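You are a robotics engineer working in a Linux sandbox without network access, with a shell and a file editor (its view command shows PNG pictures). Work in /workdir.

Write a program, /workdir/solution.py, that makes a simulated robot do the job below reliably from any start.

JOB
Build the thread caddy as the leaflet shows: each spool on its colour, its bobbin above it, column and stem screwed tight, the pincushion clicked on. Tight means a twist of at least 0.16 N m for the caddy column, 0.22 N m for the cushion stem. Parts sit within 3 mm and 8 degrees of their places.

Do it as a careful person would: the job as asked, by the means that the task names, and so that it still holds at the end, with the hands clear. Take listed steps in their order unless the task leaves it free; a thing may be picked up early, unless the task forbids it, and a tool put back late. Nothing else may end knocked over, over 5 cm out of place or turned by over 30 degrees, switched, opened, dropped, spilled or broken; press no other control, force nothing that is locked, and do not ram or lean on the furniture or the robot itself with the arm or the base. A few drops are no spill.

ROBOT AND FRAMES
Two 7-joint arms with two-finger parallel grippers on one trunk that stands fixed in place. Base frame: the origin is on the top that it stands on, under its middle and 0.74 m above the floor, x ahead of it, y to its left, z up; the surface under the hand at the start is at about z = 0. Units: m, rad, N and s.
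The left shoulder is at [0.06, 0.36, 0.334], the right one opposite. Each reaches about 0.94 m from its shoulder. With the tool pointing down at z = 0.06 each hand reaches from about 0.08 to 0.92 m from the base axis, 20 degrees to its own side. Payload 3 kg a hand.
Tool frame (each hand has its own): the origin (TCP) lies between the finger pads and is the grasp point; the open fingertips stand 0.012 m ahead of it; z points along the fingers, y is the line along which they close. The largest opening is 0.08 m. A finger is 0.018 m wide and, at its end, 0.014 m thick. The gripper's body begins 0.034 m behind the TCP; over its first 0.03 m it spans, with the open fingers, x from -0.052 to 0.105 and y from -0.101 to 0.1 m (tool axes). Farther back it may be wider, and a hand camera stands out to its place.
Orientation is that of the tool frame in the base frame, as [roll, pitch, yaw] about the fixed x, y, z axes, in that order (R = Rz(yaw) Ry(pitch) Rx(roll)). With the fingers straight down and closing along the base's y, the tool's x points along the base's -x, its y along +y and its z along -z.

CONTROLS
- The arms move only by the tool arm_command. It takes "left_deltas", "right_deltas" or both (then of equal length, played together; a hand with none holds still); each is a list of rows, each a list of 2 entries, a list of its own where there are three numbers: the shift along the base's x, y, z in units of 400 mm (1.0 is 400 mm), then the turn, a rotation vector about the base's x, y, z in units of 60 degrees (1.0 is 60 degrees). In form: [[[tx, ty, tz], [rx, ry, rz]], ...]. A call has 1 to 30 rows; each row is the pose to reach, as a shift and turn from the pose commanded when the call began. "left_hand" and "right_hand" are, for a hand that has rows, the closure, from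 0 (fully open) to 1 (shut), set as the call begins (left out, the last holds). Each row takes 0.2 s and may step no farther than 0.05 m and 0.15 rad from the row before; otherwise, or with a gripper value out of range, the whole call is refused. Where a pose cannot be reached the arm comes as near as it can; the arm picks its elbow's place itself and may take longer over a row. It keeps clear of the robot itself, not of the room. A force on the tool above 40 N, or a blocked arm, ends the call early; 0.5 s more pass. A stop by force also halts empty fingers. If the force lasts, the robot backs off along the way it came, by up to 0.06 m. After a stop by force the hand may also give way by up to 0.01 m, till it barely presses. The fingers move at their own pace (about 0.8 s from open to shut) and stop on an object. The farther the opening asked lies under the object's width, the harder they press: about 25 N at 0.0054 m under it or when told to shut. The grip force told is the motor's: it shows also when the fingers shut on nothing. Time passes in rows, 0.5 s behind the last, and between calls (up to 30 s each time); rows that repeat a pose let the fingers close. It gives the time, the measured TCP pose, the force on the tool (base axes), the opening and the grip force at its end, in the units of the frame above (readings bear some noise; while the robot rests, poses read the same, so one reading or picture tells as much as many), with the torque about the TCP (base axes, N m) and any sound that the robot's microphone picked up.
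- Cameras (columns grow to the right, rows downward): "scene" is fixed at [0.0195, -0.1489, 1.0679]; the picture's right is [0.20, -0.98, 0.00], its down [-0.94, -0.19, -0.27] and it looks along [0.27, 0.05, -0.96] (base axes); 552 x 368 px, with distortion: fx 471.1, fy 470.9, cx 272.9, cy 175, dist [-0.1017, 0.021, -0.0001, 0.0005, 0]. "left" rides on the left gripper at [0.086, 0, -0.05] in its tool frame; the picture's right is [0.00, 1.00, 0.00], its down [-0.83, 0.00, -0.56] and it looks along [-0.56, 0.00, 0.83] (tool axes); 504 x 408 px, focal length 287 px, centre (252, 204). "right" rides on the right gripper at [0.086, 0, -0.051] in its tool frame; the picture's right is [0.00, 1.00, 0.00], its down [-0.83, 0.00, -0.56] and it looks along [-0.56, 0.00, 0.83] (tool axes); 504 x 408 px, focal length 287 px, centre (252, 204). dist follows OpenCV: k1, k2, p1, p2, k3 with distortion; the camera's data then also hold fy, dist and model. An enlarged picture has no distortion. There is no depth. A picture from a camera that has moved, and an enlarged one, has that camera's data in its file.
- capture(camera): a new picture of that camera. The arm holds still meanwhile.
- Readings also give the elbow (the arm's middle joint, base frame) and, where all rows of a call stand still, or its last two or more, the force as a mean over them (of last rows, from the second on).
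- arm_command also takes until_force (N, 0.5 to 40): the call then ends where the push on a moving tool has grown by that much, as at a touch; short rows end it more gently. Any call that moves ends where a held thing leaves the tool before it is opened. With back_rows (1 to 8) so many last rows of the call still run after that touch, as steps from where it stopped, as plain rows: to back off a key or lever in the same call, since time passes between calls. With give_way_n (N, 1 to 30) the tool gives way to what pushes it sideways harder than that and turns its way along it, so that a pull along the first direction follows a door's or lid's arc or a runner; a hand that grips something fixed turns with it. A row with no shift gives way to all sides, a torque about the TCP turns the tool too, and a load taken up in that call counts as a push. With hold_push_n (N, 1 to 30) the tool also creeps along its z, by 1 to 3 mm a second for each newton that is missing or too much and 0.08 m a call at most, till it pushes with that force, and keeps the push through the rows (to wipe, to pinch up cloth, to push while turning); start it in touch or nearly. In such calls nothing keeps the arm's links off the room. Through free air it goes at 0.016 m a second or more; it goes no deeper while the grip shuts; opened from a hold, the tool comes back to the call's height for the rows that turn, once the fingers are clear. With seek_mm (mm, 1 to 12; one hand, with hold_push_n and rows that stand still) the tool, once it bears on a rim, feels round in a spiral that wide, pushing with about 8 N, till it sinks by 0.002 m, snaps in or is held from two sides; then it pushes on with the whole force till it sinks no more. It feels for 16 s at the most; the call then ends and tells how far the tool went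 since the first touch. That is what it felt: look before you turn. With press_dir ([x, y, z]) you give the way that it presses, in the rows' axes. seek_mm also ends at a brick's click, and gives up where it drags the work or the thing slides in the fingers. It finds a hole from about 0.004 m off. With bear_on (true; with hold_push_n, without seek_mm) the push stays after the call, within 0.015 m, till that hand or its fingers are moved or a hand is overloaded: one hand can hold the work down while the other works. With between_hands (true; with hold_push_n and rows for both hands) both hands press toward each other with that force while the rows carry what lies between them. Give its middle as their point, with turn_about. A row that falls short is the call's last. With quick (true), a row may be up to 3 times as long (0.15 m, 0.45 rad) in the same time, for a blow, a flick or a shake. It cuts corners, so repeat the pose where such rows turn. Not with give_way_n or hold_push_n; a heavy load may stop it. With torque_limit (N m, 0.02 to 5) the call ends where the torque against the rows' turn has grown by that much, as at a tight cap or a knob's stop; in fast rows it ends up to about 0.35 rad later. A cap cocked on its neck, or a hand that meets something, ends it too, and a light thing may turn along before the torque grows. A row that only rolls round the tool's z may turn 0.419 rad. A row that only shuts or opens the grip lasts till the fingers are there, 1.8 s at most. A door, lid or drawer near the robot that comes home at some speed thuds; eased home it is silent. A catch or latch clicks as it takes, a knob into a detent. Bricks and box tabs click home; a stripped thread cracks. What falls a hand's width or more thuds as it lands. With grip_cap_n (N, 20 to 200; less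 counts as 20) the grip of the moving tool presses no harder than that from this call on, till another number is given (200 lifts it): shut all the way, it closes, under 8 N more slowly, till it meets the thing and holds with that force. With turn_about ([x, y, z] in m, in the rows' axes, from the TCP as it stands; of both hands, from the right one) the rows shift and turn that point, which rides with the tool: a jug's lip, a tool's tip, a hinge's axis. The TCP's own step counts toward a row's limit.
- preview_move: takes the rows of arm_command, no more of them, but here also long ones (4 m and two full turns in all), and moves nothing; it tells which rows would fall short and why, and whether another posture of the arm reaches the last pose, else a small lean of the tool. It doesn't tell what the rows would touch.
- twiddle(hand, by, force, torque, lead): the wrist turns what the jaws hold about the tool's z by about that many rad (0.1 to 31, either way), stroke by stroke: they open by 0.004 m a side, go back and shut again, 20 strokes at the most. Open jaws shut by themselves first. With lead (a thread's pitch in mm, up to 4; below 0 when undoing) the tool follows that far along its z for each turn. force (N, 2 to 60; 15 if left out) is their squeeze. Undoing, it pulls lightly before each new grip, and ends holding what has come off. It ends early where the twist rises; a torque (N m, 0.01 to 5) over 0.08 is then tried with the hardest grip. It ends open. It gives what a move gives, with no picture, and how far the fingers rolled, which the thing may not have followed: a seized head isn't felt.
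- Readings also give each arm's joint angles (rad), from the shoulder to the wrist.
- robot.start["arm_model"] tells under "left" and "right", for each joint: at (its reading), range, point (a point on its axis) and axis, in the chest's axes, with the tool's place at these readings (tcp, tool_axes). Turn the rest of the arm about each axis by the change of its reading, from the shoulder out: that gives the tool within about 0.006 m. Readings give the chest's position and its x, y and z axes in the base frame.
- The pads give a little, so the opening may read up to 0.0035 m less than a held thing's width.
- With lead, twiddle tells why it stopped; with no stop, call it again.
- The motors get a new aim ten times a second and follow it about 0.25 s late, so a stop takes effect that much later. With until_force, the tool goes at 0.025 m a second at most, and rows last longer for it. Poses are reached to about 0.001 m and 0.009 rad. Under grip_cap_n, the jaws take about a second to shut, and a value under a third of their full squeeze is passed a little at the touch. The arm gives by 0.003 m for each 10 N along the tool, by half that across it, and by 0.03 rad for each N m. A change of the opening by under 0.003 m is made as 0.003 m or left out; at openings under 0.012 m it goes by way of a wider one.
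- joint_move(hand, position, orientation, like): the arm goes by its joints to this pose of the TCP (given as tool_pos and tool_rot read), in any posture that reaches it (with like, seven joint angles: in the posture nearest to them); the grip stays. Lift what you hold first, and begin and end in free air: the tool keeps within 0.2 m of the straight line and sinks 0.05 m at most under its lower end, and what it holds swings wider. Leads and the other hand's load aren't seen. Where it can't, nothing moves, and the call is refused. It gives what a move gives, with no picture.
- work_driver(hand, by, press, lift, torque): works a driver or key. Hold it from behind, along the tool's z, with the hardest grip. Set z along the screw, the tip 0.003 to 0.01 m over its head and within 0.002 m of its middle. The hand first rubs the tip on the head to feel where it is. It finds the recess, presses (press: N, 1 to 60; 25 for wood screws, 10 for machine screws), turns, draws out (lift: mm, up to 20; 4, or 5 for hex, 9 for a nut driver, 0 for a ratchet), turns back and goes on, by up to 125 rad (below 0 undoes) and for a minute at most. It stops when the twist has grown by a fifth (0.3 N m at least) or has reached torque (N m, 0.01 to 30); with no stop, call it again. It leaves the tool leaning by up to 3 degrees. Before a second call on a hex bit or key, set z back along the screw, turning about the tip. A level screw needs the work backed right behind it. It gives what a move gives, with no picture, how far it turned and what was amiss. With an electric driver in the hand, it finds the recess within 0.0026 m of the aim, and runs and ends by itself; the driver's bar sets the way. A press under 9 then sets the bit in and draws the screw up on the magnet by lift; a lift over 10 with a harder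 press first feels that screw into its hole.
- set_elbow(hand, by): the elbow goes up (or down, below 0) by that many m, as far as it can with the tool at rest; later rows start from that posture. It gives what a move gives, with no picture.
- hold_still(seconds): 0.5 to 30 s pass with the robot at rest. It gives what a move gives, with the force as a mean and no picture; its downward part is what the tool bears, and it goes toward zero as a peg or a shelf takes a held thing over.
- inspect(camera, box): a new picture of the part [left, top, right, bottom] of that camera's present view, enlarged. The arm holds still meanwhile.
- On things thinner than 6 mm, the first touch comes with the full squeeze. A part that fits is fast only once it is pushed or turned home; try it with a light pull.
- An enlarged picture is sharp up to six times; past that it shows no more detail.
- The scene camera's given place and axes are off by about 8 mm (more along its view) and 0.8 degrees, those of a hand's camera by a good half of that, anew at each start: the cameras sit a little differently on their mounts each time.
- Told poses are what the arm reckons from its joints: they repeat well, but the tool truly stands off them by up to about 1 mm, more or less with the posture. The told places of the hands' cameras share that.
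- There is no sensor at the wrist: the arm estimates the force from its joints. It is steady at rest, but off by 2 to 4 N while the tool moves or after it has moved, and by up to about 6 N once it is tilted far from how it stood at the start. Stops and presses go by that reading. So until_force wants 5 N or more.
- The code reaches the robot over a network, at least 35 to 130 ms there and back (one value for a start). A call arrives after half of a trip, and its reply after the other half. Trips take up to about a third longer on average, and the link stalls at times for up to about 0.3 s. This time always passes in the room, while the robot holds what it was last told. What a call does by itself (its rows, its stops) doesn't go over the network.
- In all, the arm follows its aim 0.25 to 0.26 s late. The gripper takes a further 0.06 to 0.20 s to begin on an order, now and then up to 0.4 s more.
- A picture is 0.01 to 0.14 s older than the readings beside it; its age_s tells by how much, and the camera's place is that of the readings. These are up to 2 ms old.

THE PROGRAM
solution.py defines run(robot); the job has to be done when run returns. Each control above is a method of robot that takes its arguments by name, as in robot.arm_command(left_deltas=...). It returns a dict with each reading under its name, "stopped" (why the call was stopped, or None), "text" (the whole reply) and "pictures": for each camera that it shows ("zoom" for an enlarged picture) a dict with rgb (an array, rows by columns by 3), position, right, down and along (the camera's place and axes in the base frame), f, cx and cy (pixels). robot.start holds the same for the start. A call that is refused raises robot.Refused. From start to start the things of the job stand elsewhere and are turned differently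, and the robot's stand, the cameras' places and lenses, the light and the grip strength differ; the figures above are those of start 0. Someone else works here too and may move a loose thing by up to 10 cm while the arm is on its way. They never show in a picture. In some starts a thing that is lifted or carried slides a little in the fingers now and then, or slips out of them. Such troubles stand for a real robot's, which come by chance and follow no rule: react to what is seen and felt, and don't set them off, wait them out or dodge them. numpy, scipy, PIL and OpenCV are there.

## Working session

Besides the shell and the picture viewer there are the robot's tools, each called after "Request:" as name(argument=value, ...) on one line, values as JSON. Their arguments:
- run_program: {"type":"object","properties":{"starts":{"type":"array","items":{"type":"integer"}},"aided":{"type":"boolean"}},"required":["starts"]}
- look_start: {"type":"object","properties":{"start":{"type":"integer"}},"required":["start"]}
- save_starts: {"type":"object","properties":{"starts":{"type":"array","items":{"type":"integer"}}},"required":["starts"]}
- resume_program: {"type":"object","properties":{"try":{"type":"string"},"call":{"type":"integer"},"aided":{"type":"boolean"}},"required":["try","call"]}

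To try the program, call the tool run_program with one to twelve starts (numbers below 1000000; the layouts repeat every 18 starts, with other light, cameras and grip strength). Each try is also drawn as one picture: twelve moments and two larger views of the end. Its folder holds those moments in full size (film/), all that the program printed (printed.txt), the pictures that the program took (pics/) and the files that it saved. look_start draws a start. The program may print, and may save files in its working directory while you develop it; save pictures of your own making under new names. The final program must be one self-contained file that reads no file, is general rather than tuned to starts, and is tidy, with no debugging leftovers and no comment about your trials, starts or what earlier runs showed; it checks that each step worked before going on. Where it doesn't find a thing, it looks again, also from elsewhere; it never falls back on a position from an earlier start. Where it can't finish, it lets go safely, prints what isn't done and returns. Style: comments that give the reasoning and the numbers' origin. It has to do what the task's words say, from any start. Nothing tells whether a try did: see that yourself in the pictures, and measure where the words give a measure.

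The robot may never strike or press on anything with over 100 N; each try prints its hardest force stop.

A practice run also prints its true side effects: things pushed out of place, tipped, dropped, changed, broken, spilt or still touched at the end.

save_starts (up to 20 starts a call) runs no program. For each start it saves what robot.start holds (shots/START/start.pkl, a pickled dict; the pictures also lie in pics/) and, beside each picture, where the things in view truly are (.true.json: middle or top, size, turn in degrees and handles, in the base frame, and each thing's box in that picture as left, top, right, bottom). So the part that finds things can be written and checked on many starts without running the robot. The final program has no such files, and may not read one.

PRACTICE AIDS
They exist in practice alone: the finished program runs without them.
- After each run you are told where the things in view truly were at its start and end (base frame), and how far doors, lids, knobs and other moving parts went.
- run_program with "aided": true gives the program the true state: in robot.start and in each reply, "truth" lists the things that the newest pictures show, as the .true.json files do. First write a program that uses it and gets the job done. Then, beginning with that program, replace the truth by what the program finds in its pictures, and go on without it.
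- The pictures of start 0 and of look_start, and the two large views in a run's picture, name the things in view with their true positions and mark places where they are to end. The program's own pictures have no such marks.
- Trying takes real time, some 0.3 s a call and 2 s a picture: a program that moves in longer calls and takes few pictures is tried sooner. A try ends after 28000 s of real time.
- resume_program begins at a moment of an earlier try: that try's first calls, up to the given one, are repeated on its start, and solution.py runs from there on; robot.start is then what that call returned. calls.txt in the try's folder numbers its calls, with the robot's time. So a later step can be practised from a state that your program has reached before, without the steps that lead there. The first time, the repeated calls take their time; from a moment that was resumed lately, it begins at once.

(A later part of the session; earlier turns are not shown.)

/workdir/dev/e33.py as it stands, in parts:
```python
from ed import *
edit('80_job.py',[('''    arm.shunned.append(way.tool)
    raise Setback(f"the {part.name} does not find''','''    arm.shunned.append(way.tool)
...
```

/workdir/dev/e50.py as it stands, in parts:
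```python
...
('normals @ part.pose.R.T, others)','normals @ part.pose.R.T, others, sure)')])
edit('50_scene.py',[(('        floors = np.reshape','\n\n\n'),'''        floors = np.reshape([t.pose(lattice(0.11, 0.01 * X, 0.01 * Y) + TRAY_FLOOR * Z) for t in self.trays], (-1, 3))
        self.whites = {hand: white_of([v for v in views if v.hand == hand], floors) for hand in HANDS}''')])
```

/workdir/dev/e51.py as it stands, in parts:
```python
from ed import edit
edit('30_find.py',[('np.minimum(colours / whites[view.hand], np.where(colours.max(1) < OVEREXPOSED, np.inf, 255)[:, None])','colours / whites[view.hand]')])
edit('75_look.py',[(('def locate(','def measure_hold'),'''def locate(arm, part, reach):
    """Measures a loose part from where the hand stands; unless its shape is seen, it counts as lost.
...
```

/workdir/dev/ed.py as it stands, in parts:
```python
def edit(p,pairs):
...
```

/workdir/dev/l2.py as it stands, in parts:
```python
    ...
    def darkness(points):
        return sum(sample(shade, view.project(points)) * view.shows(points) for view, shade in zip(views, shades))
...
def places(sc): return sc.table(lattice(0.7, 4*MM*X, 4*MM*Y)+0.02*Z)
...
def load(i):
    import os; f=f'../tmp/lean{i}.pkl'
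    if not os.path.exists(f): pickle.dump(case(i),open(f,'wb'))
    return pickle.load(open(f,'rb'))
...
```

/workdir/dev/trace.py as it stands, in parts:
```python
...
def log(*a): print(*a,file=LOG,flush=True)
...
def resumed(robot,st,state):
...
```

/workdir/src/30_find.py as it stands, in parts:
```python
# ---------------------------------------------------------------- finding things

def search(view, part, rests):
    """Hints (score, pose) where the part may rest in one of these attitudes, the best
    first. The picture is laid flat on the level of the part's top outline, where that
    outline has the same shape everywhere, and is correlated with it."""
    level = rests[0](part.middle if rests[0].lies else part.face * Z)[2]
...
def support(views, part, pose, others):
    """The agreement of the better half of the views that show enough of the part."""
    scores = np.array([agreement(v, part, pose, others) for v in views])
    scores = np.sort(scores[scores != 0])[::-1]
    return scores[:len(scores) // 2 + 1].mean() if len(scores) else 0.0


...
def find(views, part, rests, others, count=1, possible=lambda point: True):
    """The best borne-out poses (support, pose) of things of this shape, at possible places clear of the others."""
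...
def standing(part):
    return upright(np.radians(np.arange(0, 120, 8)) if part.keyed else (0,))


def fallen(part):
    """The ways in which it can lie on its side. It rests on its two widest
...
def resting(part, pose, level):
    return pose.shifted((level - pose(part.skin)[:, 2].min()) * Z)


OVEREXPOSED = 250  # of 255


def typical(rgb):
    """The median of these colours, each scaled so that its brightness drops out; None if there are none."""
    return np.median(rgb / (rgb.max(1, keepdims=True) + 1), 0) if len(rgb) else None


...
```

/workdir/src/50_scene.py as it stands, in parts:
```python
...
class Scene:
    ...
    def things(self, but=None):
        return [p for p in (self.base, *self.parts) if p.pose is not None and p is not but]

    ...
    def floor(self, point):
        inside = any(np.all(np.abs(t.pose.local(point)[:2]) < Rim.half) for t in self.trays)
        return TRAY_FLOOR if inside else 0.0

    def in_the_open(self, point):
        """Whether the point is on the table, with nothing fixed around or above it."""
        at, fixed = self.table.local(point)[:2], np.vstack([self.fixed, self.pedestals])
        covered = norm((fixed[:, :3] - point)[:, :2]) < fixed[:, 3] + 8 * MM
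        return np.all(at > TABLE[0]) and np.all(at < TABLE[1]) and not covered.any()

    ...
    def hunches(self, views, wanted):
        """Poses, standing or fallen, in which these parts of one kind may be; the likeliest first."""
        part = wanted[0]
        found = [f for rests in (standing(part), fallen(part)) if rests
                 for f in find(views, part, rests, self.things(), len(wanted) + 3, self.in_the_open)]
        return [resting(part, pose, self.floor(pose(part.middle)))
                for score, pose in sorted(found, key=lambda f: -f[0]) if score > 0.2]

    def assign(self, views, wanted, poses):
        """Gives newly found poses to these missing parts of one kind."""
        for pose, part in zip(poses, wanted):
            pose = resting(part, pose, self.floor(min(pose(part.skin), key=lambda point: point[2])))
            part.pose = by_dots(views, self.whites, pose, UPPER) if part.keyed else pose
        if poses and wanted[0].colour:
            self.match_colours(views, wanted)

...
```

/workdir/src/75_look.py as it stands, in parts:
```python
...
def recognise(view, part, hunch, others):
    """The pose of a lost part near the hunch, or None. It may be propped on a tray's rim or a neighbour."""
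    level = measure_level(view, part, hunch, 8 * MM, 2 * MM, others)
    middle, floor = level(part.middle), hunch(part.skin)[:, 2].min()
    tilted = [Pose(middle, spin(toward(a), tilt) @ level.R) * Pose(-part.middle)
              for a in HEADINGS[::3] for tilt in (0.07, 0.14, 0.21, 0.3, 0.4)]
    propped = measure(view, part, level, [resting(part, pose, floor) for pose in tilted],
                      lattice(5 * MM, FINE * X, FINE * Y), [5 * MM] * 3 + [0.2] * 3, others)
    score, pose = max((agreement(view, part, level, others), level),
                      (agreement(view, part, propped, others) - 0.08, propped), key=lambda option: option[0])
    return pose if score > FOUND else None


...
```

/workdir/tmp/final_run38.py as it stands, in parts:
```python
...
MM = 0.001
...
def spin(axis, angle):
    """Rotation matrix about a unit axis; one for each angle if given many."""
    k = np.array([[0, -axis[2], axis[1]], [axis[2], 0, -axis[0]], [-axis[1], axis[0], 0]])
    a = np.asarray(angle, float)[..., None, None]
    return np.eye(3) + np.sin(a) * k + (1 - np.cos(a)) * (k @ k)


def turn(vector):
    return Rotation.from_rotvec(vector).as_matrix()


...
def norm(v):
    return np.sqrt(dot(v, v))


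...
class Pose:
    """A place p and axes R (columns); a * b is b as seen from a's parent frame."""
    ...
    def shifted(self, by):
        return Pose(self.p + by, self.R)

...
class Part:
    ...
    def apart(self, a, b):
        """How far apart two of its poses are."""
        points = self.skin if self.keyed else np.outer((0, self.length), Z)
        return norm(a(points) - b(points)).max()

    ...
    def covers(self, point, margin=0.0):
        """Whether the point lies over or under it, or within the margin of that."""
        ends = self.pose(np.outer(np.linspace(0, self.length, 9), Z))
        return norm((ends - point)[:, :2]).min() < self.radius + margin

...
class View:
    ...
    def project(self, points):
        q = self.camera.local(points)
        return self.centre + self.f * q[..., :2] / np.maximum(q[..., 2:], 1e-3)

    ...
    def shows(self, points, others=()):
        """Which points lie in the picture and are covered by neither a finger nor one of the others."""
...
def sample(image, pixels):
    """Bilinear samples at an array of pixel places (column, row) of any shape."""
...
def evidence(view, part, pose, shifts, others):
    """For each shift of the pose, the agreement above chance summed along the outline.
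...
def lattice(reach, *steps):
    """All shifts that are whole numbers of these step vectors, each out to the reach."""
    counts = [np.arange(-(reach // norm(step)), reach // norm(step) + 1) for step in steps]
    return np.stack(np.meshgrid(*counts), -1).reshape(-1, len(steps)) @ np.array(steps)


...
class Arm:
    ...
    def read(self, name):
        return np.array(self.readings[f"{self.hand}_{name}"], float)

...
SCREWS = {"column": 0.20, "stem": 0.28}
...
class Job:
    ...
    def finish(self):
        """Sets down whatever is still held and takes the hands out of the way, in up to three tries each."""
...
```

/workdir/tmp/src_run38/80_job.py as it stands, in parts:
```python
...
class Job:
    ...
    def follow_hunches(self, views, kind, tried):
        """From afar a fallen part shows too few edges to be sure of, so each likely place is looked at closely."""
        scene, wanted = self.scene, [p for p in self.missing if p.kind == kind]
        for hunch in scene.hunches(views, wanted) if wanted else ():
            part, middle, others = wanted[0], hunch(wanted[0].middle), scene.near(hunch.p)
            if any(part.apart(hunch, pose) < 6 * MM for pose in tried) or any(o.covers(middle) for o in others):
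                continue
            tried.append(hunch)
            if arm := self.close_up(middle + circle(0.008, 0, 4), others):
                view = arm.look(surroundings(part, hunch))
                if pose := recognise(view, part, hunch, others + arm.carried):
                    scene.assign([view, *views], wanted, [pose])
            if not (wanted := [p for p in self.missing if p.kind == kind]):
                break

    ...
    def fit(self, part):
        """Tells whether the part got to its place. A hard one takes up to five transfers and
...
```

```bash
cd /workdir/dev; cat > e52.py <<'E'
from ed import edit
edit('30_find.py',[('OVEREXPOSED = 250  # of 255\n','''def darkness(view, others):
    """From -1 to 1 for each pixel: whether it lies on a slim dark body that is none of the others. From afar
    the column and the stem are at most 35 px wide, and their wood is 0.5 darker than the table on the log scale."""
    dark = np.minimum(cv2.morphologyEx(view.log[..., 1], cv2.MORPH_BLACKHAT, np.ones((45, 45))) / 0.25 - 1, 1)
    for other in others:
        cv2.fillConvexPoly(dark, cv2.convexHull(view.project(other.pose(other.skin)).astype(np.int32)), 0)
    return cv2.GaussianBlur(dark, (0, 0), 5)


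def dark_rods(views, part, places, others, possible):
    """A column or stem that leans on something has no level outline to search for. These are three rough
    poses for it: lines that rise from one of the places, at any slope, and look dark in all views."""
    def dark(points):
        return sum(sample(image, view.project(points)) * view.shows(points) for view, image in zip(views, images))

    images, rods = [darkness(view, others) for view in views], []
    ends = np.array(list(itertools.islice(filter(possible, places[np.argsort(-dark(places))]), 150)))
    angles = np.radians(np.arange(0, 360, 7.5))
    axes = np.array([spin(Z, yaw) @ spin(Y, np.pi / 2 - slope) for yaw in angles for slope in angles[:9]])
    scores = sum(dark(ends[:, None] + h * axes[:, :, 2]) for h in np.linspace(0, part.face - 0.012, 6))
    for i in np.argsort(-scores.max(1)):
        pose = Pose(ends[i], axes[scores[i].argmax()]) * Pose(-0.006 * Z)
        if all(norm(pose(part.face / 2 * Z) - rod(part.face / 2 * Z)) > 0.06 for rod in rods):
            rods.append(pose)
    return rods[:3]


def confirm_rod(views, part, pose, others):
    """Refines such a pose by the part's edges, with either end down; gives its support and the pose.
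    It may be 25 degrees off, so it is searched round twice, each time by up to 14 degrees and 12 mm."""
    showing, centre = [v for v in views if v.shows(pose(part.middle)[None])[0]], part.face / 2 * Z
    turns = [turn(by) @ spin(X, end) for by in lattice(0.25, 0.08 * X, 0.08 * Y) for end in (0, np.pi)]
    shifts = lattice(0.0125, 2 * MM * X, 2 * MM * Y)
    for _ in range(2 if showing else 0):
        guesses = [resting(part, pose * Pose(centre, R) * Pose(-centre), 0.003) for R in turns]
        merits = np.array([sum(evidence(view, part, guess, shifts, ()) for view in showing) for guess in guesses])
        i, j = np.unravel_index(merits.argmax(), merits.shape)
        pose = fit(showing, part, guesses[i].shifted(shifts[j]), [3 * MM] * 3 + [0.1] * 3, others, window=3 * MM)
    return support(showing, part, pose, others) - TILT_BONUS, pose
'''),
('''# ---------------------------------------------------------------- finding things
''','''# ---------------------------------------------------------------- finding things

OVEREXPOSED = 250  # of 255
TILT_BONUS = 0.08  # a fit that is free to tilt can gain this much agreement by chance

''')])
edit('50_scene.py',[('''        """Poses, standing or fallen, in which these parts of one kind may be; the likeliest first."""
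        part = wanted[0]
        found = [f for rests in (standing(part), fallen(part)) if rests
                 for f in find(views, part, rests, self.things(), len(wanted) + 3, self.in_the_open)]
''','''        """Poses, standing, fallen or leaning, in which these parts of one kind may be; the likeliest first."""
        part, others = wanted[0], self.things()
        found = [f for rests in (standing(part), fallen(part)) if rests
                 for f in find(views, part, rests, others, len(wanted) + 3, self.in_the_open)]
        if part.kind in SCREWS:
            lower_ends = self.table(lattice(0.7, 4 * MM * X, 4 * MM * Y) + 0.02 * Z)
            found += [confirm_rod(views, part, rod, others)
                      for rod in dark_rods(views, part, lower_ends, others, self.in_the_open)]
''')])
edit('75_look.py',[('others) - 0.08, propped), key=lambda option: option[0])','others) - TILT_BONUS, propped), key=lambda option: option[0])')])
edit('80_job.py',[('''            if any(part.apart(hunch, pose) < 6 * MM for pose in tried) or any(o.covers(middle) for o in others):
                continue
''','''            taken = any(o.kind == kind and o.covers(middle) for o in others)
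            if taken or any(part.apart(hunch, pose) < 6 * MM for pose in tried):
                continue
''')])
E
python e52.py; cat > l4.py <<'E'
from w1 import *
import time
ok=0
for i in eval(sys.argv[1]):
    import l2; sc,V,part,true=l2.load(i); t=time.time(); H=sc.hunches(V,[part]); off=[round(part.apart(h,true)*1e3) for h in H]; ok+=min(off,default=99)<8
    print(i,part.kind,'lean %3.0f'%np.degrees(true.lean),off,'t %.0f'%(time.time()-t),flush=True)
print(ok)
E
export OMP_NUM_THREADS=1; (timeout 500 python l4.py "[0,10,29,30,32,34,36,38]" > ../tmp/o0 2>&1 &  timeout 500 python l4.py "[18,31,33,35,37,39,40,41]" > ../tmp/o1 2>&1; wait); cat ../tmp/o0 ../tmp/o1; sed -n 60,82p ../runs/041_start116/calls.txt | cut -c1-150; cat trace.py | head -70; cat s12.py | head -40
```

```text
0 column lean  66 [5, 659, 668, 748, 140] t 22
10 column lean 114 [794, 388, 677, 413, 289, 257] t 20
29 column lean 101 [191, 908, 218, 90, 793] t 18
30 stem lean  43 [0, 463, 59, 236, 412] t 20
32 stem lean  56 [0, 374, 498, 36] t 19
34 stem lean  96 [5, 308, 496, 89, 165] t 18
36 stem lean  59 [0, 381, 191, 495] t 17
38 stem lean 100 [1, 494, 147, 336, 122, 400] t 17
6
18 column lean  50 [94, 786, 238] t 22
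31 column lean  48 [4, 779, 122, 783, 169, 273] t 23
33 column lean  76 [25, 158, 170, 716, 198, 919, 215] t 20
35 column lean  86 [2, 843, 1039, 739, 206] t 20
37 column lean  39 [0, 973, 235, 59, 855, 168, 662] t 20
39 column lean  48 [0, 666] t 18
40 stem lean  66 [0, 23, 221, 247] t 19
41 column lean  78 [35, 164, 546, 722, 88] t 19
5
60 113.3 s arm_command
61 115.0 s hold_still
62 116.7 s joint_move
63 116.9 s capture
64 119.1 s joint_move
65 119.2 s capture
66 121.9 s joint_move
67 124.5 s joint_move
68 124.7 s capture
69 127.0 s joint_move
70 128.5 s joint_move
71 128.7 s capture
72 131.4 s joint_move
73 133.3 s joint_move
74 135.3 s joint_move
75 138.2 s joint_move
76 140.3 s joint_move
77 140.4 s capture
78 142.2 s joint_move
79 142.4 s capture
80 145.0 s joint_move
81 147.7 s joint_move
82 147.8 s capture


# ======== dev tracing
import pickle,time,functools,traceback
np.set_printoptions(precision=2,suppress=True,linewidth=200)
T0=time.time(); LOG=open('log.txt','w'); NSHOT=[0]; NCALL=[0]
def log(*a): print(*a,file=LOG,flush=True)
def P(p): return f"[{p.p[0]*1000:.1f} {p.p[1]*1000:.1f} {p.p[2]*1000:.1f} | ax {np.degrees(p.R[0,2]):.1f} {np.degrees(p.R[1,2]):.1f} | yaw {np.degrees(bearing(p.R[:,0])):.1f}]" if p else 'None'
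def H(p): return f"[{p.p[0]*1000:.2f} {p.p[1]*1000:.2f} {p.p[2]*1000:.2f} | sw {np.degrees(np.arctan2(p.R[0,2],-p.R[2,2])):.1f} side {np.degrees(np.arcsin(p.R[1,2])):.1f}]"
_call=Arm.call
def call(self,control,**a):
    NCALL[0]+=1
    try: r=_call(self,control,**a)
    except Exception as e: log('  REFUSED',NCALL[0],control,e); raise
    if control=='preview_move':
        if 'short' in r['text']: log('  PREVIEW',r['text'])
    elif control not in('capture','inspect'):
        o={k:v for k,v in a.items() if not k.endswith('deltas') and k not in('hand','position','orientation','like','press_dir')}
        dq=np.abs(self.q-a['like']).max() if 'like' in a else 0
        log(f"  c{NCALL[0]} t{r.get('time',0):.0f} {self.hand[0]} {control[:5]} {o or ''} -> {self.tool.p*1000} gap {self.gap*1000:.1f} F{self.read('ft_force')} g{self.read('grasp_force'):.0f}",f'dq {dq:.2f}' if dq>.15 else '',(r['stopped'] or '')[:150])
        rest=' '.join(l for l in r['text'].split('\n') if not l.startswith(('left_','right_','chest','time','left joints','right joints','stopped')) and 'head pan' not in l and 'so far' not in l)
        if rest.strip(): log('     TEXT',rest[:300])
    return r
Arm.call=call
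_look=Arm.look
def look(self,points=None):
    v=_look(self,points)
    pic=dict(rgb=v.rgb,f=v.f,cx=v.centre[0]+.5,cy=v.centre[1]+.5,position=v.told.p,right=v.told.R[:,0],down=v.told.R[:,1],along=v.told.R[:,2])
    sc=self.scene
    pic.update(cam=self.hand,tag='full' if points is None else 'zoom',read={k:x for k,x in self.readings.items() if k.startswith(('left_','right_'))},mount=self.mount,truth=self.readings.get('truth'),
       scene={p.name:(p.pose.p,p.pose.R,p.fitted) for p in sc.things()},load=self.load and (self.load.name,self.hold.p,self.hold.R))
    pickle.dump(pic,open('shot%03d.pkl'%NSHOT[0],'wb')); log(f'  shot {NSHOT[0]} f {v.f:.0f}'); v.n=NSHOT[0]; NSHOT[0]+=1
    return v
Arm.look=look
def dump_state(job,name='state.pkl'):
    sc=job.scene
    pickle.dump(dict(mounts=[a.mount for a in job.arms],parts={p.name:(p.pose.p,p.pose.R,p.fitted) for p in sc.things()},trays=[(t.pose.p,t.pose.R) for t in sc.trays],fixed=sc.fixed),open(name,'wb'))
def part_named(job,n): return next(p for p in job.scene.parts if p.name==n)
def wrapped(f,name,after,before=None):
    def g(*a,**k):
        if before: before(*a,**k)
        t=time.process_time()
        try: r=f(*a,**k)
        except Setback as e:
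            if not getattr(e,'seen',0): log('  SETBACK in',name,':',e,f'(last agreement {LAST[0]:.2f})'); e.seen=1
            raise
        g.dt=time.process_time()-t
        try: after and after(r,*a,**k)
        except Exception as e: log('trace error',name,repr(e))
        return r
    return g
def traced(cls,name,after=None,before=None):
    if cls is None: globals()[name]=wrapped(globals()[name],name,after,before)
    else: setattr(cls,name,wrapped(getattr(cls,name),name,after,before))
def desc(w): 
    return f"{w.arm.hand[0]} {w.cost:.2f} hd {np.degrees(bearing(-w.tool.R[:,0])):4.0f} p {np.arcsin(-w.tool.R[2,0]):.2f} d{w.drop*1000:.0f}"
LAST=[0]
_agreement=agreement
def agreement(*a,**k): LAST[0]=_agreement(*a,**k); return LAST[0]
traced(None,'locate',lambda r,arm,part,reach: log(f'  LOCATE {LAST[0]:.2f}',part.name,P(part.pose)))
traced(None,'measure_hold',lambda r,arm: log(f'  HOLD {LAST[0]:.2f}',H(arm.hold)))
traced(None,'measure_anchor',lambda r,arm,part: log(f'  ANCHOR {LAST[0]:.2f}',P(part.anchor.pose)))
MEAS=[None]
traced(None,'measure',lambda r,*a,**k: MEAS.__setitem__(0,r))
traced(None,'check_seat',lambda r,arm,part: log(f'  SEAT {LAST[0]:.2f}',(MEAS[0].p-part.home.p)*1000,P(part.pose)))
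traced(None,'plan',lambda r,arms,part: log('  PLAN',part.name,r and (r.part.name,desc(r.take),desc(r.put),P(r.spot)),f'{plan.dt:.1f}s'))
traced(None,'destination',lambda r,*a: log('  DEST',P(r[0]),desc(r[1])))
traced(None,'lookout',lambda r,arm,start,*a: norm(r.p-start.p)>0 and log('  LOOKOUT',(r.p-start.p)*1000))
traced(Arm,'feel',lambda r,*a: log(f'  FEEL left {r*1000:.1f}'))
traced(Job,'fit',None,lambda job,part: (log('==== ',part.name),log(f'  wall {time.time()-T0:.0f} cpu {time.process_time():.0f}')))
from s5 import *
import os
class FakeRobot:
    def __init__(s,st): s.start=pickle.load(open(f'/workdir/shots/{st%18}/start.pkl','rb'))
def world(st):
    rb=FakeRobot(st); rd=dict(rb.start)
    sc=Scene(rb.start); arms=[Arm(rb,h,rd,sc) for h in HANDS]; arms[0].other,arms[1].other=arms[1],arms[0]
    for h in HANDS: rd[h+'_joint angles']=PARKED
    st_files=sorted(glob.glob(f'/workdir/runs/*_start{st}/state.pkl'))
    if st_files and not os.path.exists(f'../tmp/scene{st}.pkl'):
        D=pickle.load(open(st_files[-1],'rb')); d=([D['parts'][p.name][:2] if p.name in D['parts'] else None for p in (sc.base,*sc.parts)],D['trays'])
    else:
      try: d=pickle.load(open(f'../tmp/scene{st}.pkl','rb'))
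      except FileNotFoundError:
        S,V,B,out=prep(st); sc.base.pose=B.pose; sc.find_surroundings(V); sc.find_parts(V)
        d=([(p.pose.p,p.pose.R) if p.pose else None for p in (sc.base,*sc.parts)],[(t.pose.p,t.pose.R) for t in sc.trays],sc.fixed); pickle.dump(d,open(f'../tmp/scene{st}.pkl','wb'))
    for p,x in zip((sc.base,*sc.parts),d[0]): p.pose=x and Pose(*x)
    sc.trays=[Part('tray').at(Pose(*x)) for x in d[1]]
    if len(sc.trays)==2: sc.fixed=np.vstack([POST,as_balls(sc.base.pose(COUNTER_EDGE),.015),as_balls(sc.base.pose(MACHINE_ROOM),.15),as_balls(sc.trays[0].pose(LEAFLET_ROOM),3*MM),as_balls(sc.trays[1].pose(CLOTH_ROOM),3*MM)])
    sc.table=sc.base.pose
    return sc,arms
def desc(w): 
    return f"{w.arm.hand[0]} {w.cost:.2f} hd {np.degrees(bearing(-w.tool.R[:,0])):4.0f} p {np.arcsin(-w.tool.R[2,0]):.2f} d{w.drop*1000:.0f}"
if __name__=='__main__':
  for st in map(int,sys.argv[1:]):
    sc,arms=world(st); print('START',st,sc.base.pose.p,len(sc.trays),len(sc.balls())); t0=time.time()
    for part in sc.parts:
        t=time.time(); line=f'{part.name:14}'; hard=False
        if part.pose is not None:
            line+=f'{part.pose.p[:2]}'
            for k in range(6):
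                T=plan(arms,part)
                if T is None: line+=' FAIL'; hard=True; break
                hard|=T.cost>4 or T.spot is not None
                line+=f' | {T.part.name if T.part is not part else ""} {desc(T.take)} > {desc(T.put)}'
                if T.spot is None: break
                line+=f' to {T.spot.p[:2]}'; T.part.pose=T.spot
        else: line+=' MISSING'; hard=True
        if hard or os.environ.get('ALL'): print(line,f'{time.time()-t:.1f}s',flush=True)
        part.pose=part.home; part.fitted=True
```

```bash
cd /workdir/dev; cat > e53.py <<'E'
from ed import edit
edit('50_scene.py',[('''    def in_the_open(self, point):''','''    def grounded(self, part, pose):
        """The pose, raised or lowered until the part's lowest point is on the table or a tray's floor."""
        return resting(part, pose, self.floor(min(pose(part.skin), key=lambda point: point[2])))

    def in_the_open(self, point):'''),
('''        return [resting(part, pose, self.floor(pose(part.middle)))
                for score, pose in sorted(found, key=lambda f: -f[0]) if score > 0.2]''','''        return [self.grounded(part, pose) for score, pose in sorted(found, key=lambda f: -f[0]) if score > 0.2]'''),
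('''            pose = resting(part, pose, self.floor(min(pose(part.skin), key=lambda point: point[2])))
            part.pose =''','''            pose = self.grounded(part, pose)
            part.pose =''')])
E
python e53.py; sed -n 70,120p trace.py; cat > only1.py <<'E'

_fit1=Job.fit
Job.fit=lambda job,part: part.kind=='column' and _fit1(job,part)
E
./mk.sh trace.py only1.py; cat > l5.py <<'E'
import l2,t
from l2 import *
src=open('../src/30_find.py').read(); src=src[src.index('def darkness'):src.index('def typical')]
for a,b in eval(sys.argv[2]): assert a in src,a; src=src.replace(a,b)
exec(src); ok=0; out=[]
for i in eval(sys.argv[1]):
    sc,V,part,true=load(i); R=dark_rods(V,part,places(sc),sc.things(),sc.in_the_open); c=part.face/2*Z
    d=[norm(r(c)-true(c)) for r in R]; j=int(np.argmin(d)); s,q=confirm_rod(V,part,R[j],sc.things()) if d[j]<.07 else (0,R[j]); good=part.apart(q,true)<8*MM; ok+=good
    if not good: out.append(f'{i}: lean {np.degrees(true.lean):.0f} views {sum(v.shows(true(c)[None])[0] for v in V)} rank {j} rough {d[j]*1e3:.0f} dz {(R[j](c)-true(c))[2]*1e3:.0f} -> {part.apart(q,true)*1e3:.0f} ({s:.2f})')
print(sys.argv[2],ok,*out,sep='\n  ')
E
export OMP_NUM_THREADS=1; L="[0,2,4,6,8,10,12,14,16,18,20,22,25,27,29,31,33,35,37,39,41,7,28,23]"; (timeout 500 python l5.py $L "[]" > ../tmp/o0 2>&1 &  timeout 500 python l5.py $L "[('in zip(views, images))','in zip(views, images))/np.sqrt(1+sum(v.shows(points) for v in views))')]" > ../tmp/o1 2>&1; wait); cat ../tmp/o0 ../tmp/o1
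```

```text
traced(Job,'fit',None,lambda job,part: (log('==== ',part.name),log(f'  wall {time.time()-T0:.0f} cpu {time.process_time():.0f}')))
traced(Job,'advance')
traced(None,'recognise',lambda r,v,part,h,o: log('  RECOGNISE',part.kind,h(part.middle)*1000,f'lean {np.degrees(h.lean):.0f} ->',r and (r(part.middle)*1000,f'lean {np.degrees(r.lean):.0f} brg {np.degrees(bearing(r.axis)):.0f}','%.2f'%agreement(v,part,r,o)),f'last {LAST[0]:.2f} {recognise.dt:.1f}s'))
traced(None,'look_at_pin',lambda r,arm,part: r is None and log(f'  NOT ON PIN {LAST[0]:.2f}'))
def _stock(r,job,*a):
    for p in job.scene.things():
        if not p.fitted or p.keyed: log('    ',p.name,P(p.pose))
    log('  MISSING',[p.name for p in job.missing])
traced(Job,'survey',lambda r,job: (dump_state(job),log('MOUNTS',[a.mount*1000 for a in job.arms]),_stock(r,job)))
traced(Job,'recover',_stock,lambda job,w: log('  RECOVER'))


class Proxy:
    def __init__(s,robot,start): s._r=robot; s.start=start
    def __getattr__(s,k): return getattr(s._r,k)
def resumed(robot,st,state):
    job=Job(Proxy(robot,pickle.load(open(f'/workdir/shots/{st}/start.pkl','rb'))))
    job.arms[0].readings.update(robot.start); D=pickle.load(open(state,'rb')); sc=job.scene
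    for a,m in zip(job.arms,D['mounts']): a.mount=m; a.aim=a.tool
    for p in (sc.base,*sc.parts):
        if p.name in D['parts']: x,R,p.fitted=D['parts'][p.name]; p.pose=Pose(x,R)
    sc.trays=[Part('tray').at(Pose(*x)) for x in D['trays']]; sc.fixed=D['fixed']; sc.table=sc.base.pose
    return job
[]
  19
  10: lean 114 views 4 rank 0 rough 30 dz 15 -> 178 (0.13)
  18: lean 50 views 2 rank 1 rough 13 dz 12 -> 94 (0.28)
  29: lean 101 views 2 rank 0 rough 49 dz 26 -> 191 (0.38)
  33: lean 76 views 3 rank 0 rough 16 dz 14 -> 22 (0.56)
  41: lean 78 views 4 rank 0 rough 16 dz 15 -> 33 (0.33)
[('in zip(views, images))','in zip(views, images))/np.sqrt(1+sum(v.shows(points) for v in views))')]
  18
  10: lean 114 views 4 rank 0 rough 30 dz 15 -> 178 (0.13)
  18: lean 50 views 2 rank 0 rough 13 dz 12 -> 94 (0.28)
  29: lean 101 views 2 rank 2 rough 49 dz 26 -> 190 (0.07)
  33: lean 76 views 3 rank 0 rough 16 dz 14 -> 22 (0.56)
  35: lean 86 views 4 rank 2 rough 607 dz 28 -> 635 (0.00)
  41: lean 78 views 4 rank 0 rough 16 dz 15 -> 33 (0.33)
```

Request:
resume_program(try="041_start116", call=61)

```text
start 116: the program crashed; ended at 161 s after 26 calls; force stops 0; side effects: none; picture: runs/042_start116/film.png
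truly, at the start (base frame, m): caddy tier middle [0.362, -0.19, 0.043], turned -85.0 degrees; silk spool middle [0.261, -0.079, 0.029], turned -85.0 degrees; silk bobbin middle [0.279, 0.256, 0.01], turned -130.0 degrees; silk spool middle [0.413, 0.271, 0.029], turned -92.0 degrees; silk bobbin middle [0.263, -0.16, 0.01], turned 44.0 degrees; silk spool middle [0.343, 0.426, 0.029], turned -92.0 degrees; silk spool middle [0.338, 0.27, 0.029], turned -92.0 degrees; silk spool middle [0.32, -0.071, 0.029], turned -85.0 degrees; silk bobbin middle [0.243, 0.433, 0.01], turned -92.0 degrees; silk spool middle [0.34, 0.348, 0.029], turned -92.0 degrees; silk bobbin middle [0.246, -0.121, 0.01], turned -179.0 degrees; silk spool middle [0.29, 0.399, 0.029], turned -92.0 degrees; silk bobbin middle [0.233, 0.311, 0.01], turned -121.0 degrees; silk spool middle [0.285, 0.328, 0.029], turned 54.0 degrees; silk bobbin middle [0.236, 0.379, 0.01], turned -92.0 degrees; caddy column middle [0.421, 0.426, 0.065], turned -92.0 degrees
truly, at the end (base frame, m): caddy tier middle [0.362, -0.19, 0.043], turned -85.0 degrees; silk spool middle [0.261, -0.079, 0.029], turned -85.0 degrees; silk bobbin middle [0.279, 0.256, 0.01], turned -130.0 degrees; silk spool middle [0.413, 0.271, 0.029], turned -92.0 degrees; silk bobbin middle [0.263, -0.16, 0.01], turned 44.0 degrees; silk spool middle [0.343, 0.426, 0.029], turned -92.0 degrees; silk spool middle [0.338, 0.27, 0.029], turned -92.0 degrees; silk bobbin middle [0.206, -0.082, 0.01], turned -85.0 degrees; silk spool middle [0.32, -0.071, 0.029], turned -85.0 degrees; silk bobbin middle [0.243, 0.433, 0.01], turned -92.0 degrees; silk spool middle [0.34, 0.348, 0.029], turned -92.0 degrees; silk bobbin middle [0.246,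 -0.121, 0.01], turned -179.0 degrees; silk spool middle [0.29, 0.399, 0.029], turned -92.0 degrees; silk bobbin middle [0.233, 0.311, 0.01], turned -121.0 degrees; silk spool middle [0.285, 0.328, 0.029], turned 54.0 degrees; silk bobbin middle [0.236, 0.379, 0.01], turned -92.0 degrees
Traceback (most recent call last):
  File "solution.py", line 2182, in run
    if not job.fit(part):
           ~~~~~~~^^^^^^
  File "solution.py", line 2281, in <lambda>
    Job.fit=lambda job,part: part.kind=='column' and _fit1(job,part)
                                                     ~~~~~^^^^^^^^^^
  File "solution.py", line 2229, in g
    try: r=f(*a,**k)
           ~^^^^^^^^
  File "solution.py", line 2153, in fit
    self.survey()
    ~~~~~~~~~~~^^
  File "solution.py", line 2229, in g
    try: r=f(*a,**k)
           ~^^^^^^^^
  File "solution.py", line 2055, in survey
    views[arm].append(arm.look(base.pose(base.skin)))
                      ~~~~~~~~^^^^^^^^^^^^^^^^^^^^^^
  File "solution.py", line 2213, in look
    v=_look(self,points)
  File "solution.py", line 1324, in look
    view = self.view_from(self.tool)
  File "solution.py", line 1314, in view_from
    view = View(self.robot.start["pictures"][self.hand], self.hand, tool, self.gap, np.zeros(6))
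                ~~~~~~~~~~~~~~~~~~~~~~~~~~~~^^^^^^^^^^^
KeyError: 'right'
```

```bash
cd /workdir/dev; cat > only1.py <<'E'

def run(robot):
    job=resumed(robot,8,'/workdir/tmp/state116.pkl'); col=job.scene.parts[0]; col.pose=None; job.troubled=True
    print('fitted',job.fit(col)); job.finish()
E
export OMP_NUM_THREADS=1; L="[0,2,4,6,8,10,12,14,16,18,20,22,25,27,29,31,33,35,37,39,41,7,28,23]"
A="('sum(dark(ends[:, None] + h * axes[:, :, 2]) for h in np.linspace(0, part.face - 0.012, 6))','sum(dark(ends[:, None] + k/5*(part.face-.012) * axes[:, :, 2])*(1 if 0<=k<=5 else -W) for k in range(-1,7))')"
(timeout 500 python l5.py $L "[${A/W/1}]" > ../tmp/o0 2>&1 &  timeout 500 python l5.py $L "[${A/W/.6},('(0, 0), 5','(0,0),3.5')]" > ../tmp/o1 2>&1; wait); cat ../tmp/o0 ../tmp/o1
```

```text
[('sum(dark(ends[:, None] + h * axes[:, :, 2]) for h in np.linspace(0, part.face - 0.012, 6))','sum(dark(ends[:, None] + k/5*(part.face-.012) * axes[:, :, 2])*(1 if 0<=k<=5 else -1) for k in range(-1,7))')]
  23
  10: lean 114 views 4 rank 0 rough 10 dz -8 -> 155 (0.40)
[('sum(dark(ends[:, None] + h * axes[:, :, 2]) for h in np.linspace(0, part.face - 0.012, 6))','sum(dark(ends[:, None] + k/5*(part.face-.012) * axes[:, :, 2])*(1 if 0<=k<=5 else -.6) for k in range(-1,7))'),('(0, 0), 5','(0,0),3.5')]
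  21
  10: lean 114 views 4 rank 0 rough 31 dz 15 -> 64 (0.17)
  18: lean 50 views 2 rank 0 rough 310 dz -2 -> 423 (0.00)
  7: lean 36 views 5 rank 0 rough 12 dz -11 -> 58 (0.18)
```

```bash
cd /workdir/dev; cat > e54.py <<'E'
from ed import edit
edit('30_find.py',[('''    scores = sum(dark(ends[:, None] + h * axes[:, :, 2]) for h in np.linspace(0, part.face - 0.012, 6))
''','''    # Six points lie on its wood, from 6 mm inside its ends, and one more lies past each end.
    before, *wood, after = (dark(ends[:, None] + k / 5 * (part.face - 0.012) * axes[:, :, 2]) for k in range(-1, 7))
    scores = sum(wood) - before - after
''')])
E
python e54.py; ./mk.sh trace.py only1.py
```

```text
(no output)
```

Request:
resume_program(try="041_start116", call=61)

```text
start 116: the program ran to its end; ended at 452 s after 113 calls; force stops 0; side effects: none; picture: runs/043_start116/film.png
truly, at the start (base frame, m): caddy tier middle [0.362, -0.19, 0.043], turned -85.0 degrees; silk spool middle [0.261, -0.079, 0.029], turned -85.0 degrees; silk bobbin middle [0.279, 0.256, 0.01], turned -130.0 degrees; silk spool middle [0.413, 0.271, 0.029], turned -92.0 degrees; silk bobbin middle [0.263, -0.16, 0.01], turned 44.0 degrees; silk spool middle [0.343, 0.426, 0.029], turned -92.0 degrees; silk spool middle [0.338, 0.27, 0.029], turned -92.0 degrees; silk spool middle [0.32, -0.071, 0.029], turned -85.0 degrees; silk bobbin middle [0.243, 0.433, 0.01], turned -92.0 degrees; silk spool middle [0.34, 0.348, 0.029], turned -92.0 degrees; silk bobbin middle [0.246, -0.121, 0.01], turned -179.0 degrees; silk spool middle [0.29, 0.399, 0.029], turned -92.0 degrees; silk bobbin middle [0.233, 0.311, 0.01], turned -121.0 degrees; silk spool middle [0.285, 0.328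, 0.029], turned 54.0 degrees; silk bobbin middle [0.236, 0.379, 0.01], turned -92.0 degrees; caddy column middle [0.421, 0.426, 0.065], turned -92.0 degrees
truly, at the end (base frame, m): caddy tier middle [0.362, -0.19, 0.043], turned -85.0 degrees; silk spool middle [0.261, -0.079, 0.029], turned -85.0 degrees; silk bobbin middle [0.279, 0.256, 0.01], turned -130.0 degrees; silk spool middle [0.413, 0.271, 0.029], turned -92.0 degrees; silk bobbin middle [0.263, -0.16, 0.01], turned 44.0 degrees; silk spool middle [0.343, 0.426, 0.029], turned -92.0 degrees; silk spool middle [0.338, 0.27, 0.029], turned -92.0 degrees; silk spool middle [0.32, -0.071, 0.029], turned -85.0 degrees; silk bobbin middle [0.243, 0.433, 0.01], turned -92.0 degrees; silk spool middle [0.34, 0.348, 0.029], turned -92.0 degrees; silk bobbin middle [0.246, -0.121, 0.01], turned -179.0 degrees; silk spool middle [0.29, 0.399, 0.029], turned -92.0 degrees; silk bobbin middle [0.233, 0.311, 0.01], turned -121.0 degrees; silk spool middle [0.285, 0.328, 0.029], turned 54.0 degrees; silk bobbin middle [0.236, 0.379, 0.01], turned -92.0 degrees; caddy column middle [0.273, 0.09, 0.083], turned 124.0 degrees
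fitted True
```

```bash
cd /workdir; grep -v "^     [a-z]\|shot\|joint  " runs/043_start116/log.txt | cut -c1-210 | head -120
```

```text
====  column
  wall 2 cpu 0
  RECOVER
  c1 t117 l hold_ {'seconds': 1.0} -> [420.3 425.9 186.9] gap 0.0 F[-0.2 -0.3 -0.7] g19  
  ANCHOR 0.86 [272.6 88.6 0.0 | ax 0.0 0.0 | yaw -1.6]
  NOT ON PIN 0.09
  RECOGNISE column [485.96 440.47  43.41] lean 65 -> (array([485.54, 439.84,  42.44]), 'lean 67 brg 12', '0.63') last 0.63 2.5s
  MISSING []
  PLAN column ('column', 'l 2.16 hd   12 p 0.00 d0', 'l 0.76 hd    0 p -0.40 d0', '[497.6 -54.6 15.5 | ax 57.3 0.0 | yaw 0.0]') 2.8s
  c37 t209 l arm_c {'left_hand': 0.48750000000000004} -> [246.5 791.3 712.7] gap 41.4 F[ 0.5 -0.3  0.2] g0  
  LOCATE 0.68 column [431.4 429.1 19.0 | ax 51.6 11.1 | yaw 13.5]
  c43 t219 l arm_c {'until_force': 7} -> [434.9 429.5  93.5] gap 41.4 F[-0.6  0.  -1. ] g0  
  FEEL left -0.6
  LOCATE 0.67 column [430.8 429.0 19.5 | ax 51.6 11.0 | yaw 13.5]
  c45 t221 l arm_c  -> [434.3 430.2  86.7] gap 41.4 F[-0.1 -0.5  0.1] g0  
  c46 t224 l arm_c {'until_force': 7} -> [434.1 429.8  24.7] gap 41.4 F[0.4 0.1 0.3] g0  
  FEEL left -0.0
  c47 t225 l arm_c {'left_hand': 1.0} -> [434.1 429.8  24.8] gap 30.9 F[0.3 0.1 0.4] g34  
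  c48 t227 l arm_c  -> [433.6 429.9 173.7] gap 30.8 F[ 0.1 -1.8 -1.7] g34  
  HOLD 0.72 [3.55 0.13 5.42 | sw -69.1 side 0.2]
  DEST [497.6 -54.6 15.5 | ax 57.3 0.0 | yaw 0.0] l 0.74 hd   -0 p -0.37 d0
  HOLD 0.69 [2.60 0.01 6.21 | sw -70.2 side 0.3]
  DEST [497.6 -54.6 15.5 | ax 57.3 0.0 | yaw 0.0] l 0.75 hd   -0 p -0.35 d0
  HOLD 0.68 [2.77 -0.03 5.84 | sw -70.2 side 0.2]
  c58 t246 l arm_c {'until_force': 7} -> [502.4 -54.7  31.5] gap 30.7 F[-0.9 -0.4 -1.3] g34  
  FEEL left -0.6
  c59 t248 l arm_c {'until_force': 7} -> [502.2 -55.   20. ] gap 30.6 F[-0.2 -1.5  3.3] g34  
  FEEL left 0.4
  c60 t249 l arm_c {'left_hand': 0.48750000000000004} -> [502.2 -54.7  19.6] gap 40.6 F[ 0.2 -1.2  1.1] g0  
  c61 t251 l arm_c  -> [502.3 -54.  206. ] gap 40.6 F[-1.1 -0.4 -1.4] g0  
  PLAN column ('column', 'r 1.67 hd    0 p -0.92 d0', 'r 0.98 hd -112 p 0.65 d0', 'None') 3.9s
  c65 t263 r arm_c {'right_hand': 0.48750000000000004} -> [ 246.3 -791.4  712.3] gap 41.0 F[-1.1  0.2 -0.2] g0  
  LOCATE 0.63 column [497.7 -51.2 15.8 | ax 57.3 0.4 | yaw 90.4]
  c71 t276 r arm_c {'until_force': 7} -> [588.4 -51.1  56.3] gap 41.0 F[ 1.2 -0.1  1.8] g0  
  FEEL left 0.0
  LOCATE 0.65 column [497.8 -51.4 16.3 | ax 57.3 0.4 | yaw 90.4]
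  c73 t278 r arm_c  -> [588.8 -51.   48.8] gap 41.0 F[0.6 0.5 1.2] g0  
  c74 t280 r arm_c {'until_force': 7} -> [589.1 -51.   17.7] gap 41.0 F[ 0.9 -0.1  1.6] g0  
  FEEL left -0.5
  c75 t281 r arm_c {'right_hand': 1.0} -> [589.1 -51.   17.7] gap 28.6 F[ 1.  -0.1  2.2] g35  
  c76 t283 r arm_c  -> [588.8 -50.8 217.6] gap 28.6 F[-0.4  0.  -0.2] g34  
  HOLD 0.74 [49.85 0.56 76.83 | sw -35.6 side -0.2]
  DEST None r 0.93 hd -112 p 0.62 d0
  HOLD 0.76 [49.26 0.34 77.27 | sw -35.5 side -0.3]
  LOOKOUT [ 0.  0. 25.]
  c84 t295 r arm_c  -> [274.6  93.  172.3] gap 28.6 F[-0.9  0.1  1.4] g34  
  HOLD 0.74 [49.28 0.61 77.10 | sw -35.5 side -0.3]
  ANCHOR 0.92 [272.7 89.6 0.4 | ax 0.0 0.0 | yaw -1.5]
  c88 t298 r arm_c  -> [274.3  93.6 125.3] gap 28.6 F[-1.1 -0.3  2.3] g34  
  c89 t300 r arm_c {'until_force': 7} -> [273.7  92.3 118.9] gap 28.6 F[-3.2 -4.5  5.2] g34  stopped in row 7 (right hand): the force on the tool changed by as much as was asked; the commanded pose now lies on 
  c90 t301 r arm_c {'until_force': 7} -> [273.7  92.3 118.9] gap 28.6 F[-3.5 -5.3  6.1] g34  stopped in row 2 (right hand): the force on the tool changed by as much as was asked; the commanded pose now lies on 
  FEEL left 2.1
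  c91 t303 r arm_c {'right_hand': 0.48750000000000004} -> [273.7  92.2 118.8] gap 40.6 F[-1.3 -0.3  2.7] g0  
  c92 t304 r arm_c  -> [274.1  93.9 247.4] gap 40.6 F[-0.9  0.   0.8] g0  
  c93 t306 r arm_c {'right_hand': 0.48750000000000004} -> [274.1  93.9 247.1] gap 40.6 F[-0.7 -0.2  1.1] g0  
  LOCATE 0.67 column [272.3 89.2 27.5 | ax 0.0 0.0 | yaw 0.0]
  c97 t312 r arm_c {'until_force': 7} -> [271.8  88.8 174.5] gap 40.6 F[-0.6  0.3  1. ] g0  
  FEEL left -0.0
  LOCATE 0.71 column [272.3 89.2 27.3 | ax 0.0 0.0 | yaw 0.0]
  c99 t313 r arm_c  -> [271.8  89.2 165.9] gap 40.6 F[-0.4 -1.1  1.1] g0  
  c100 t314 r arm_c  -> [271.8  89.2 166.2] gap 40.6 F[-0.5 -1.   1.2] g0  
  c101 t315 r arm_c  -> [273.2  88.8 166.1] gap 40.6 F[-0.6 -0.4  1.2] g0  
  c102 t316 r arm_c  -> [272.9  89.8 167.2] gap 40.6 F[-0.1 -0.4  0.5] g0  
  c103 t319 r arm_c {'until_force': 7} -> [272.3  89.3 118. ] gap 40.6 F[0.1 0.4 1.3] g0  
  FEEL left -0.3
  c104 t320 r arm_c {'right_hand': 1.0} -> [272.6  89.  118. ] gap 28.7 F[0.1 0.3 1.3] g34  
  c105 t322 r arm_c {'hold_push_n': 6} -> [272.6  89.1 118. ] gap 28.7 F[-0.7 -1.4  6.1] g34  
  c106 t390 r twidd {'by': 30, 'force': 20, 'torque': 0.2, 'lead': 1.25} -> [272.5  89.2 114.8] gap 45.0 F[-0.4  0.2  0.3] g0  
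     TEXT fingers rolled: 19.548 strokes: 7
  c107 t428 r twidd {'by': 30, 'force': 20, 'torque': 0.2, 'lead': 1.25} -> [272.3  89.1 113.6] gap 44.9 F[-0.1  0.9 -0.4] g0  the twist at the wrist rose to the torque asked for
     TEXT fingers rolled: 5.114 strokes: 4
  c108 t443 r twidd {'by': 1, 'force': 60, 'torque': 0.32, 'lead': 1.25} -> [272.4  89.1 113.4] gap 44.7 F[-0.9  0.5  0.1] g0  the twist at the wrist rose to the torque asked for
     TEXT fingers rolled: 0.262 strokes: 2
  c109 t444 r arm_c {'right_hand': 0.48750000000000004} -> [272.3  89.1 113.4] gap 40.7 F[-0.8  0.5  0.1] g0  
  c110 t445 r arm_c  -> [272.3  88.7 153.5] gap 40.7 F[-0.6 -0.1  0.5] g0  
  c111 t446 r arm_c  -> [272.3  88.6 238.5] gap 40.7 F[-0.4  1.  -0.9] g0  
```

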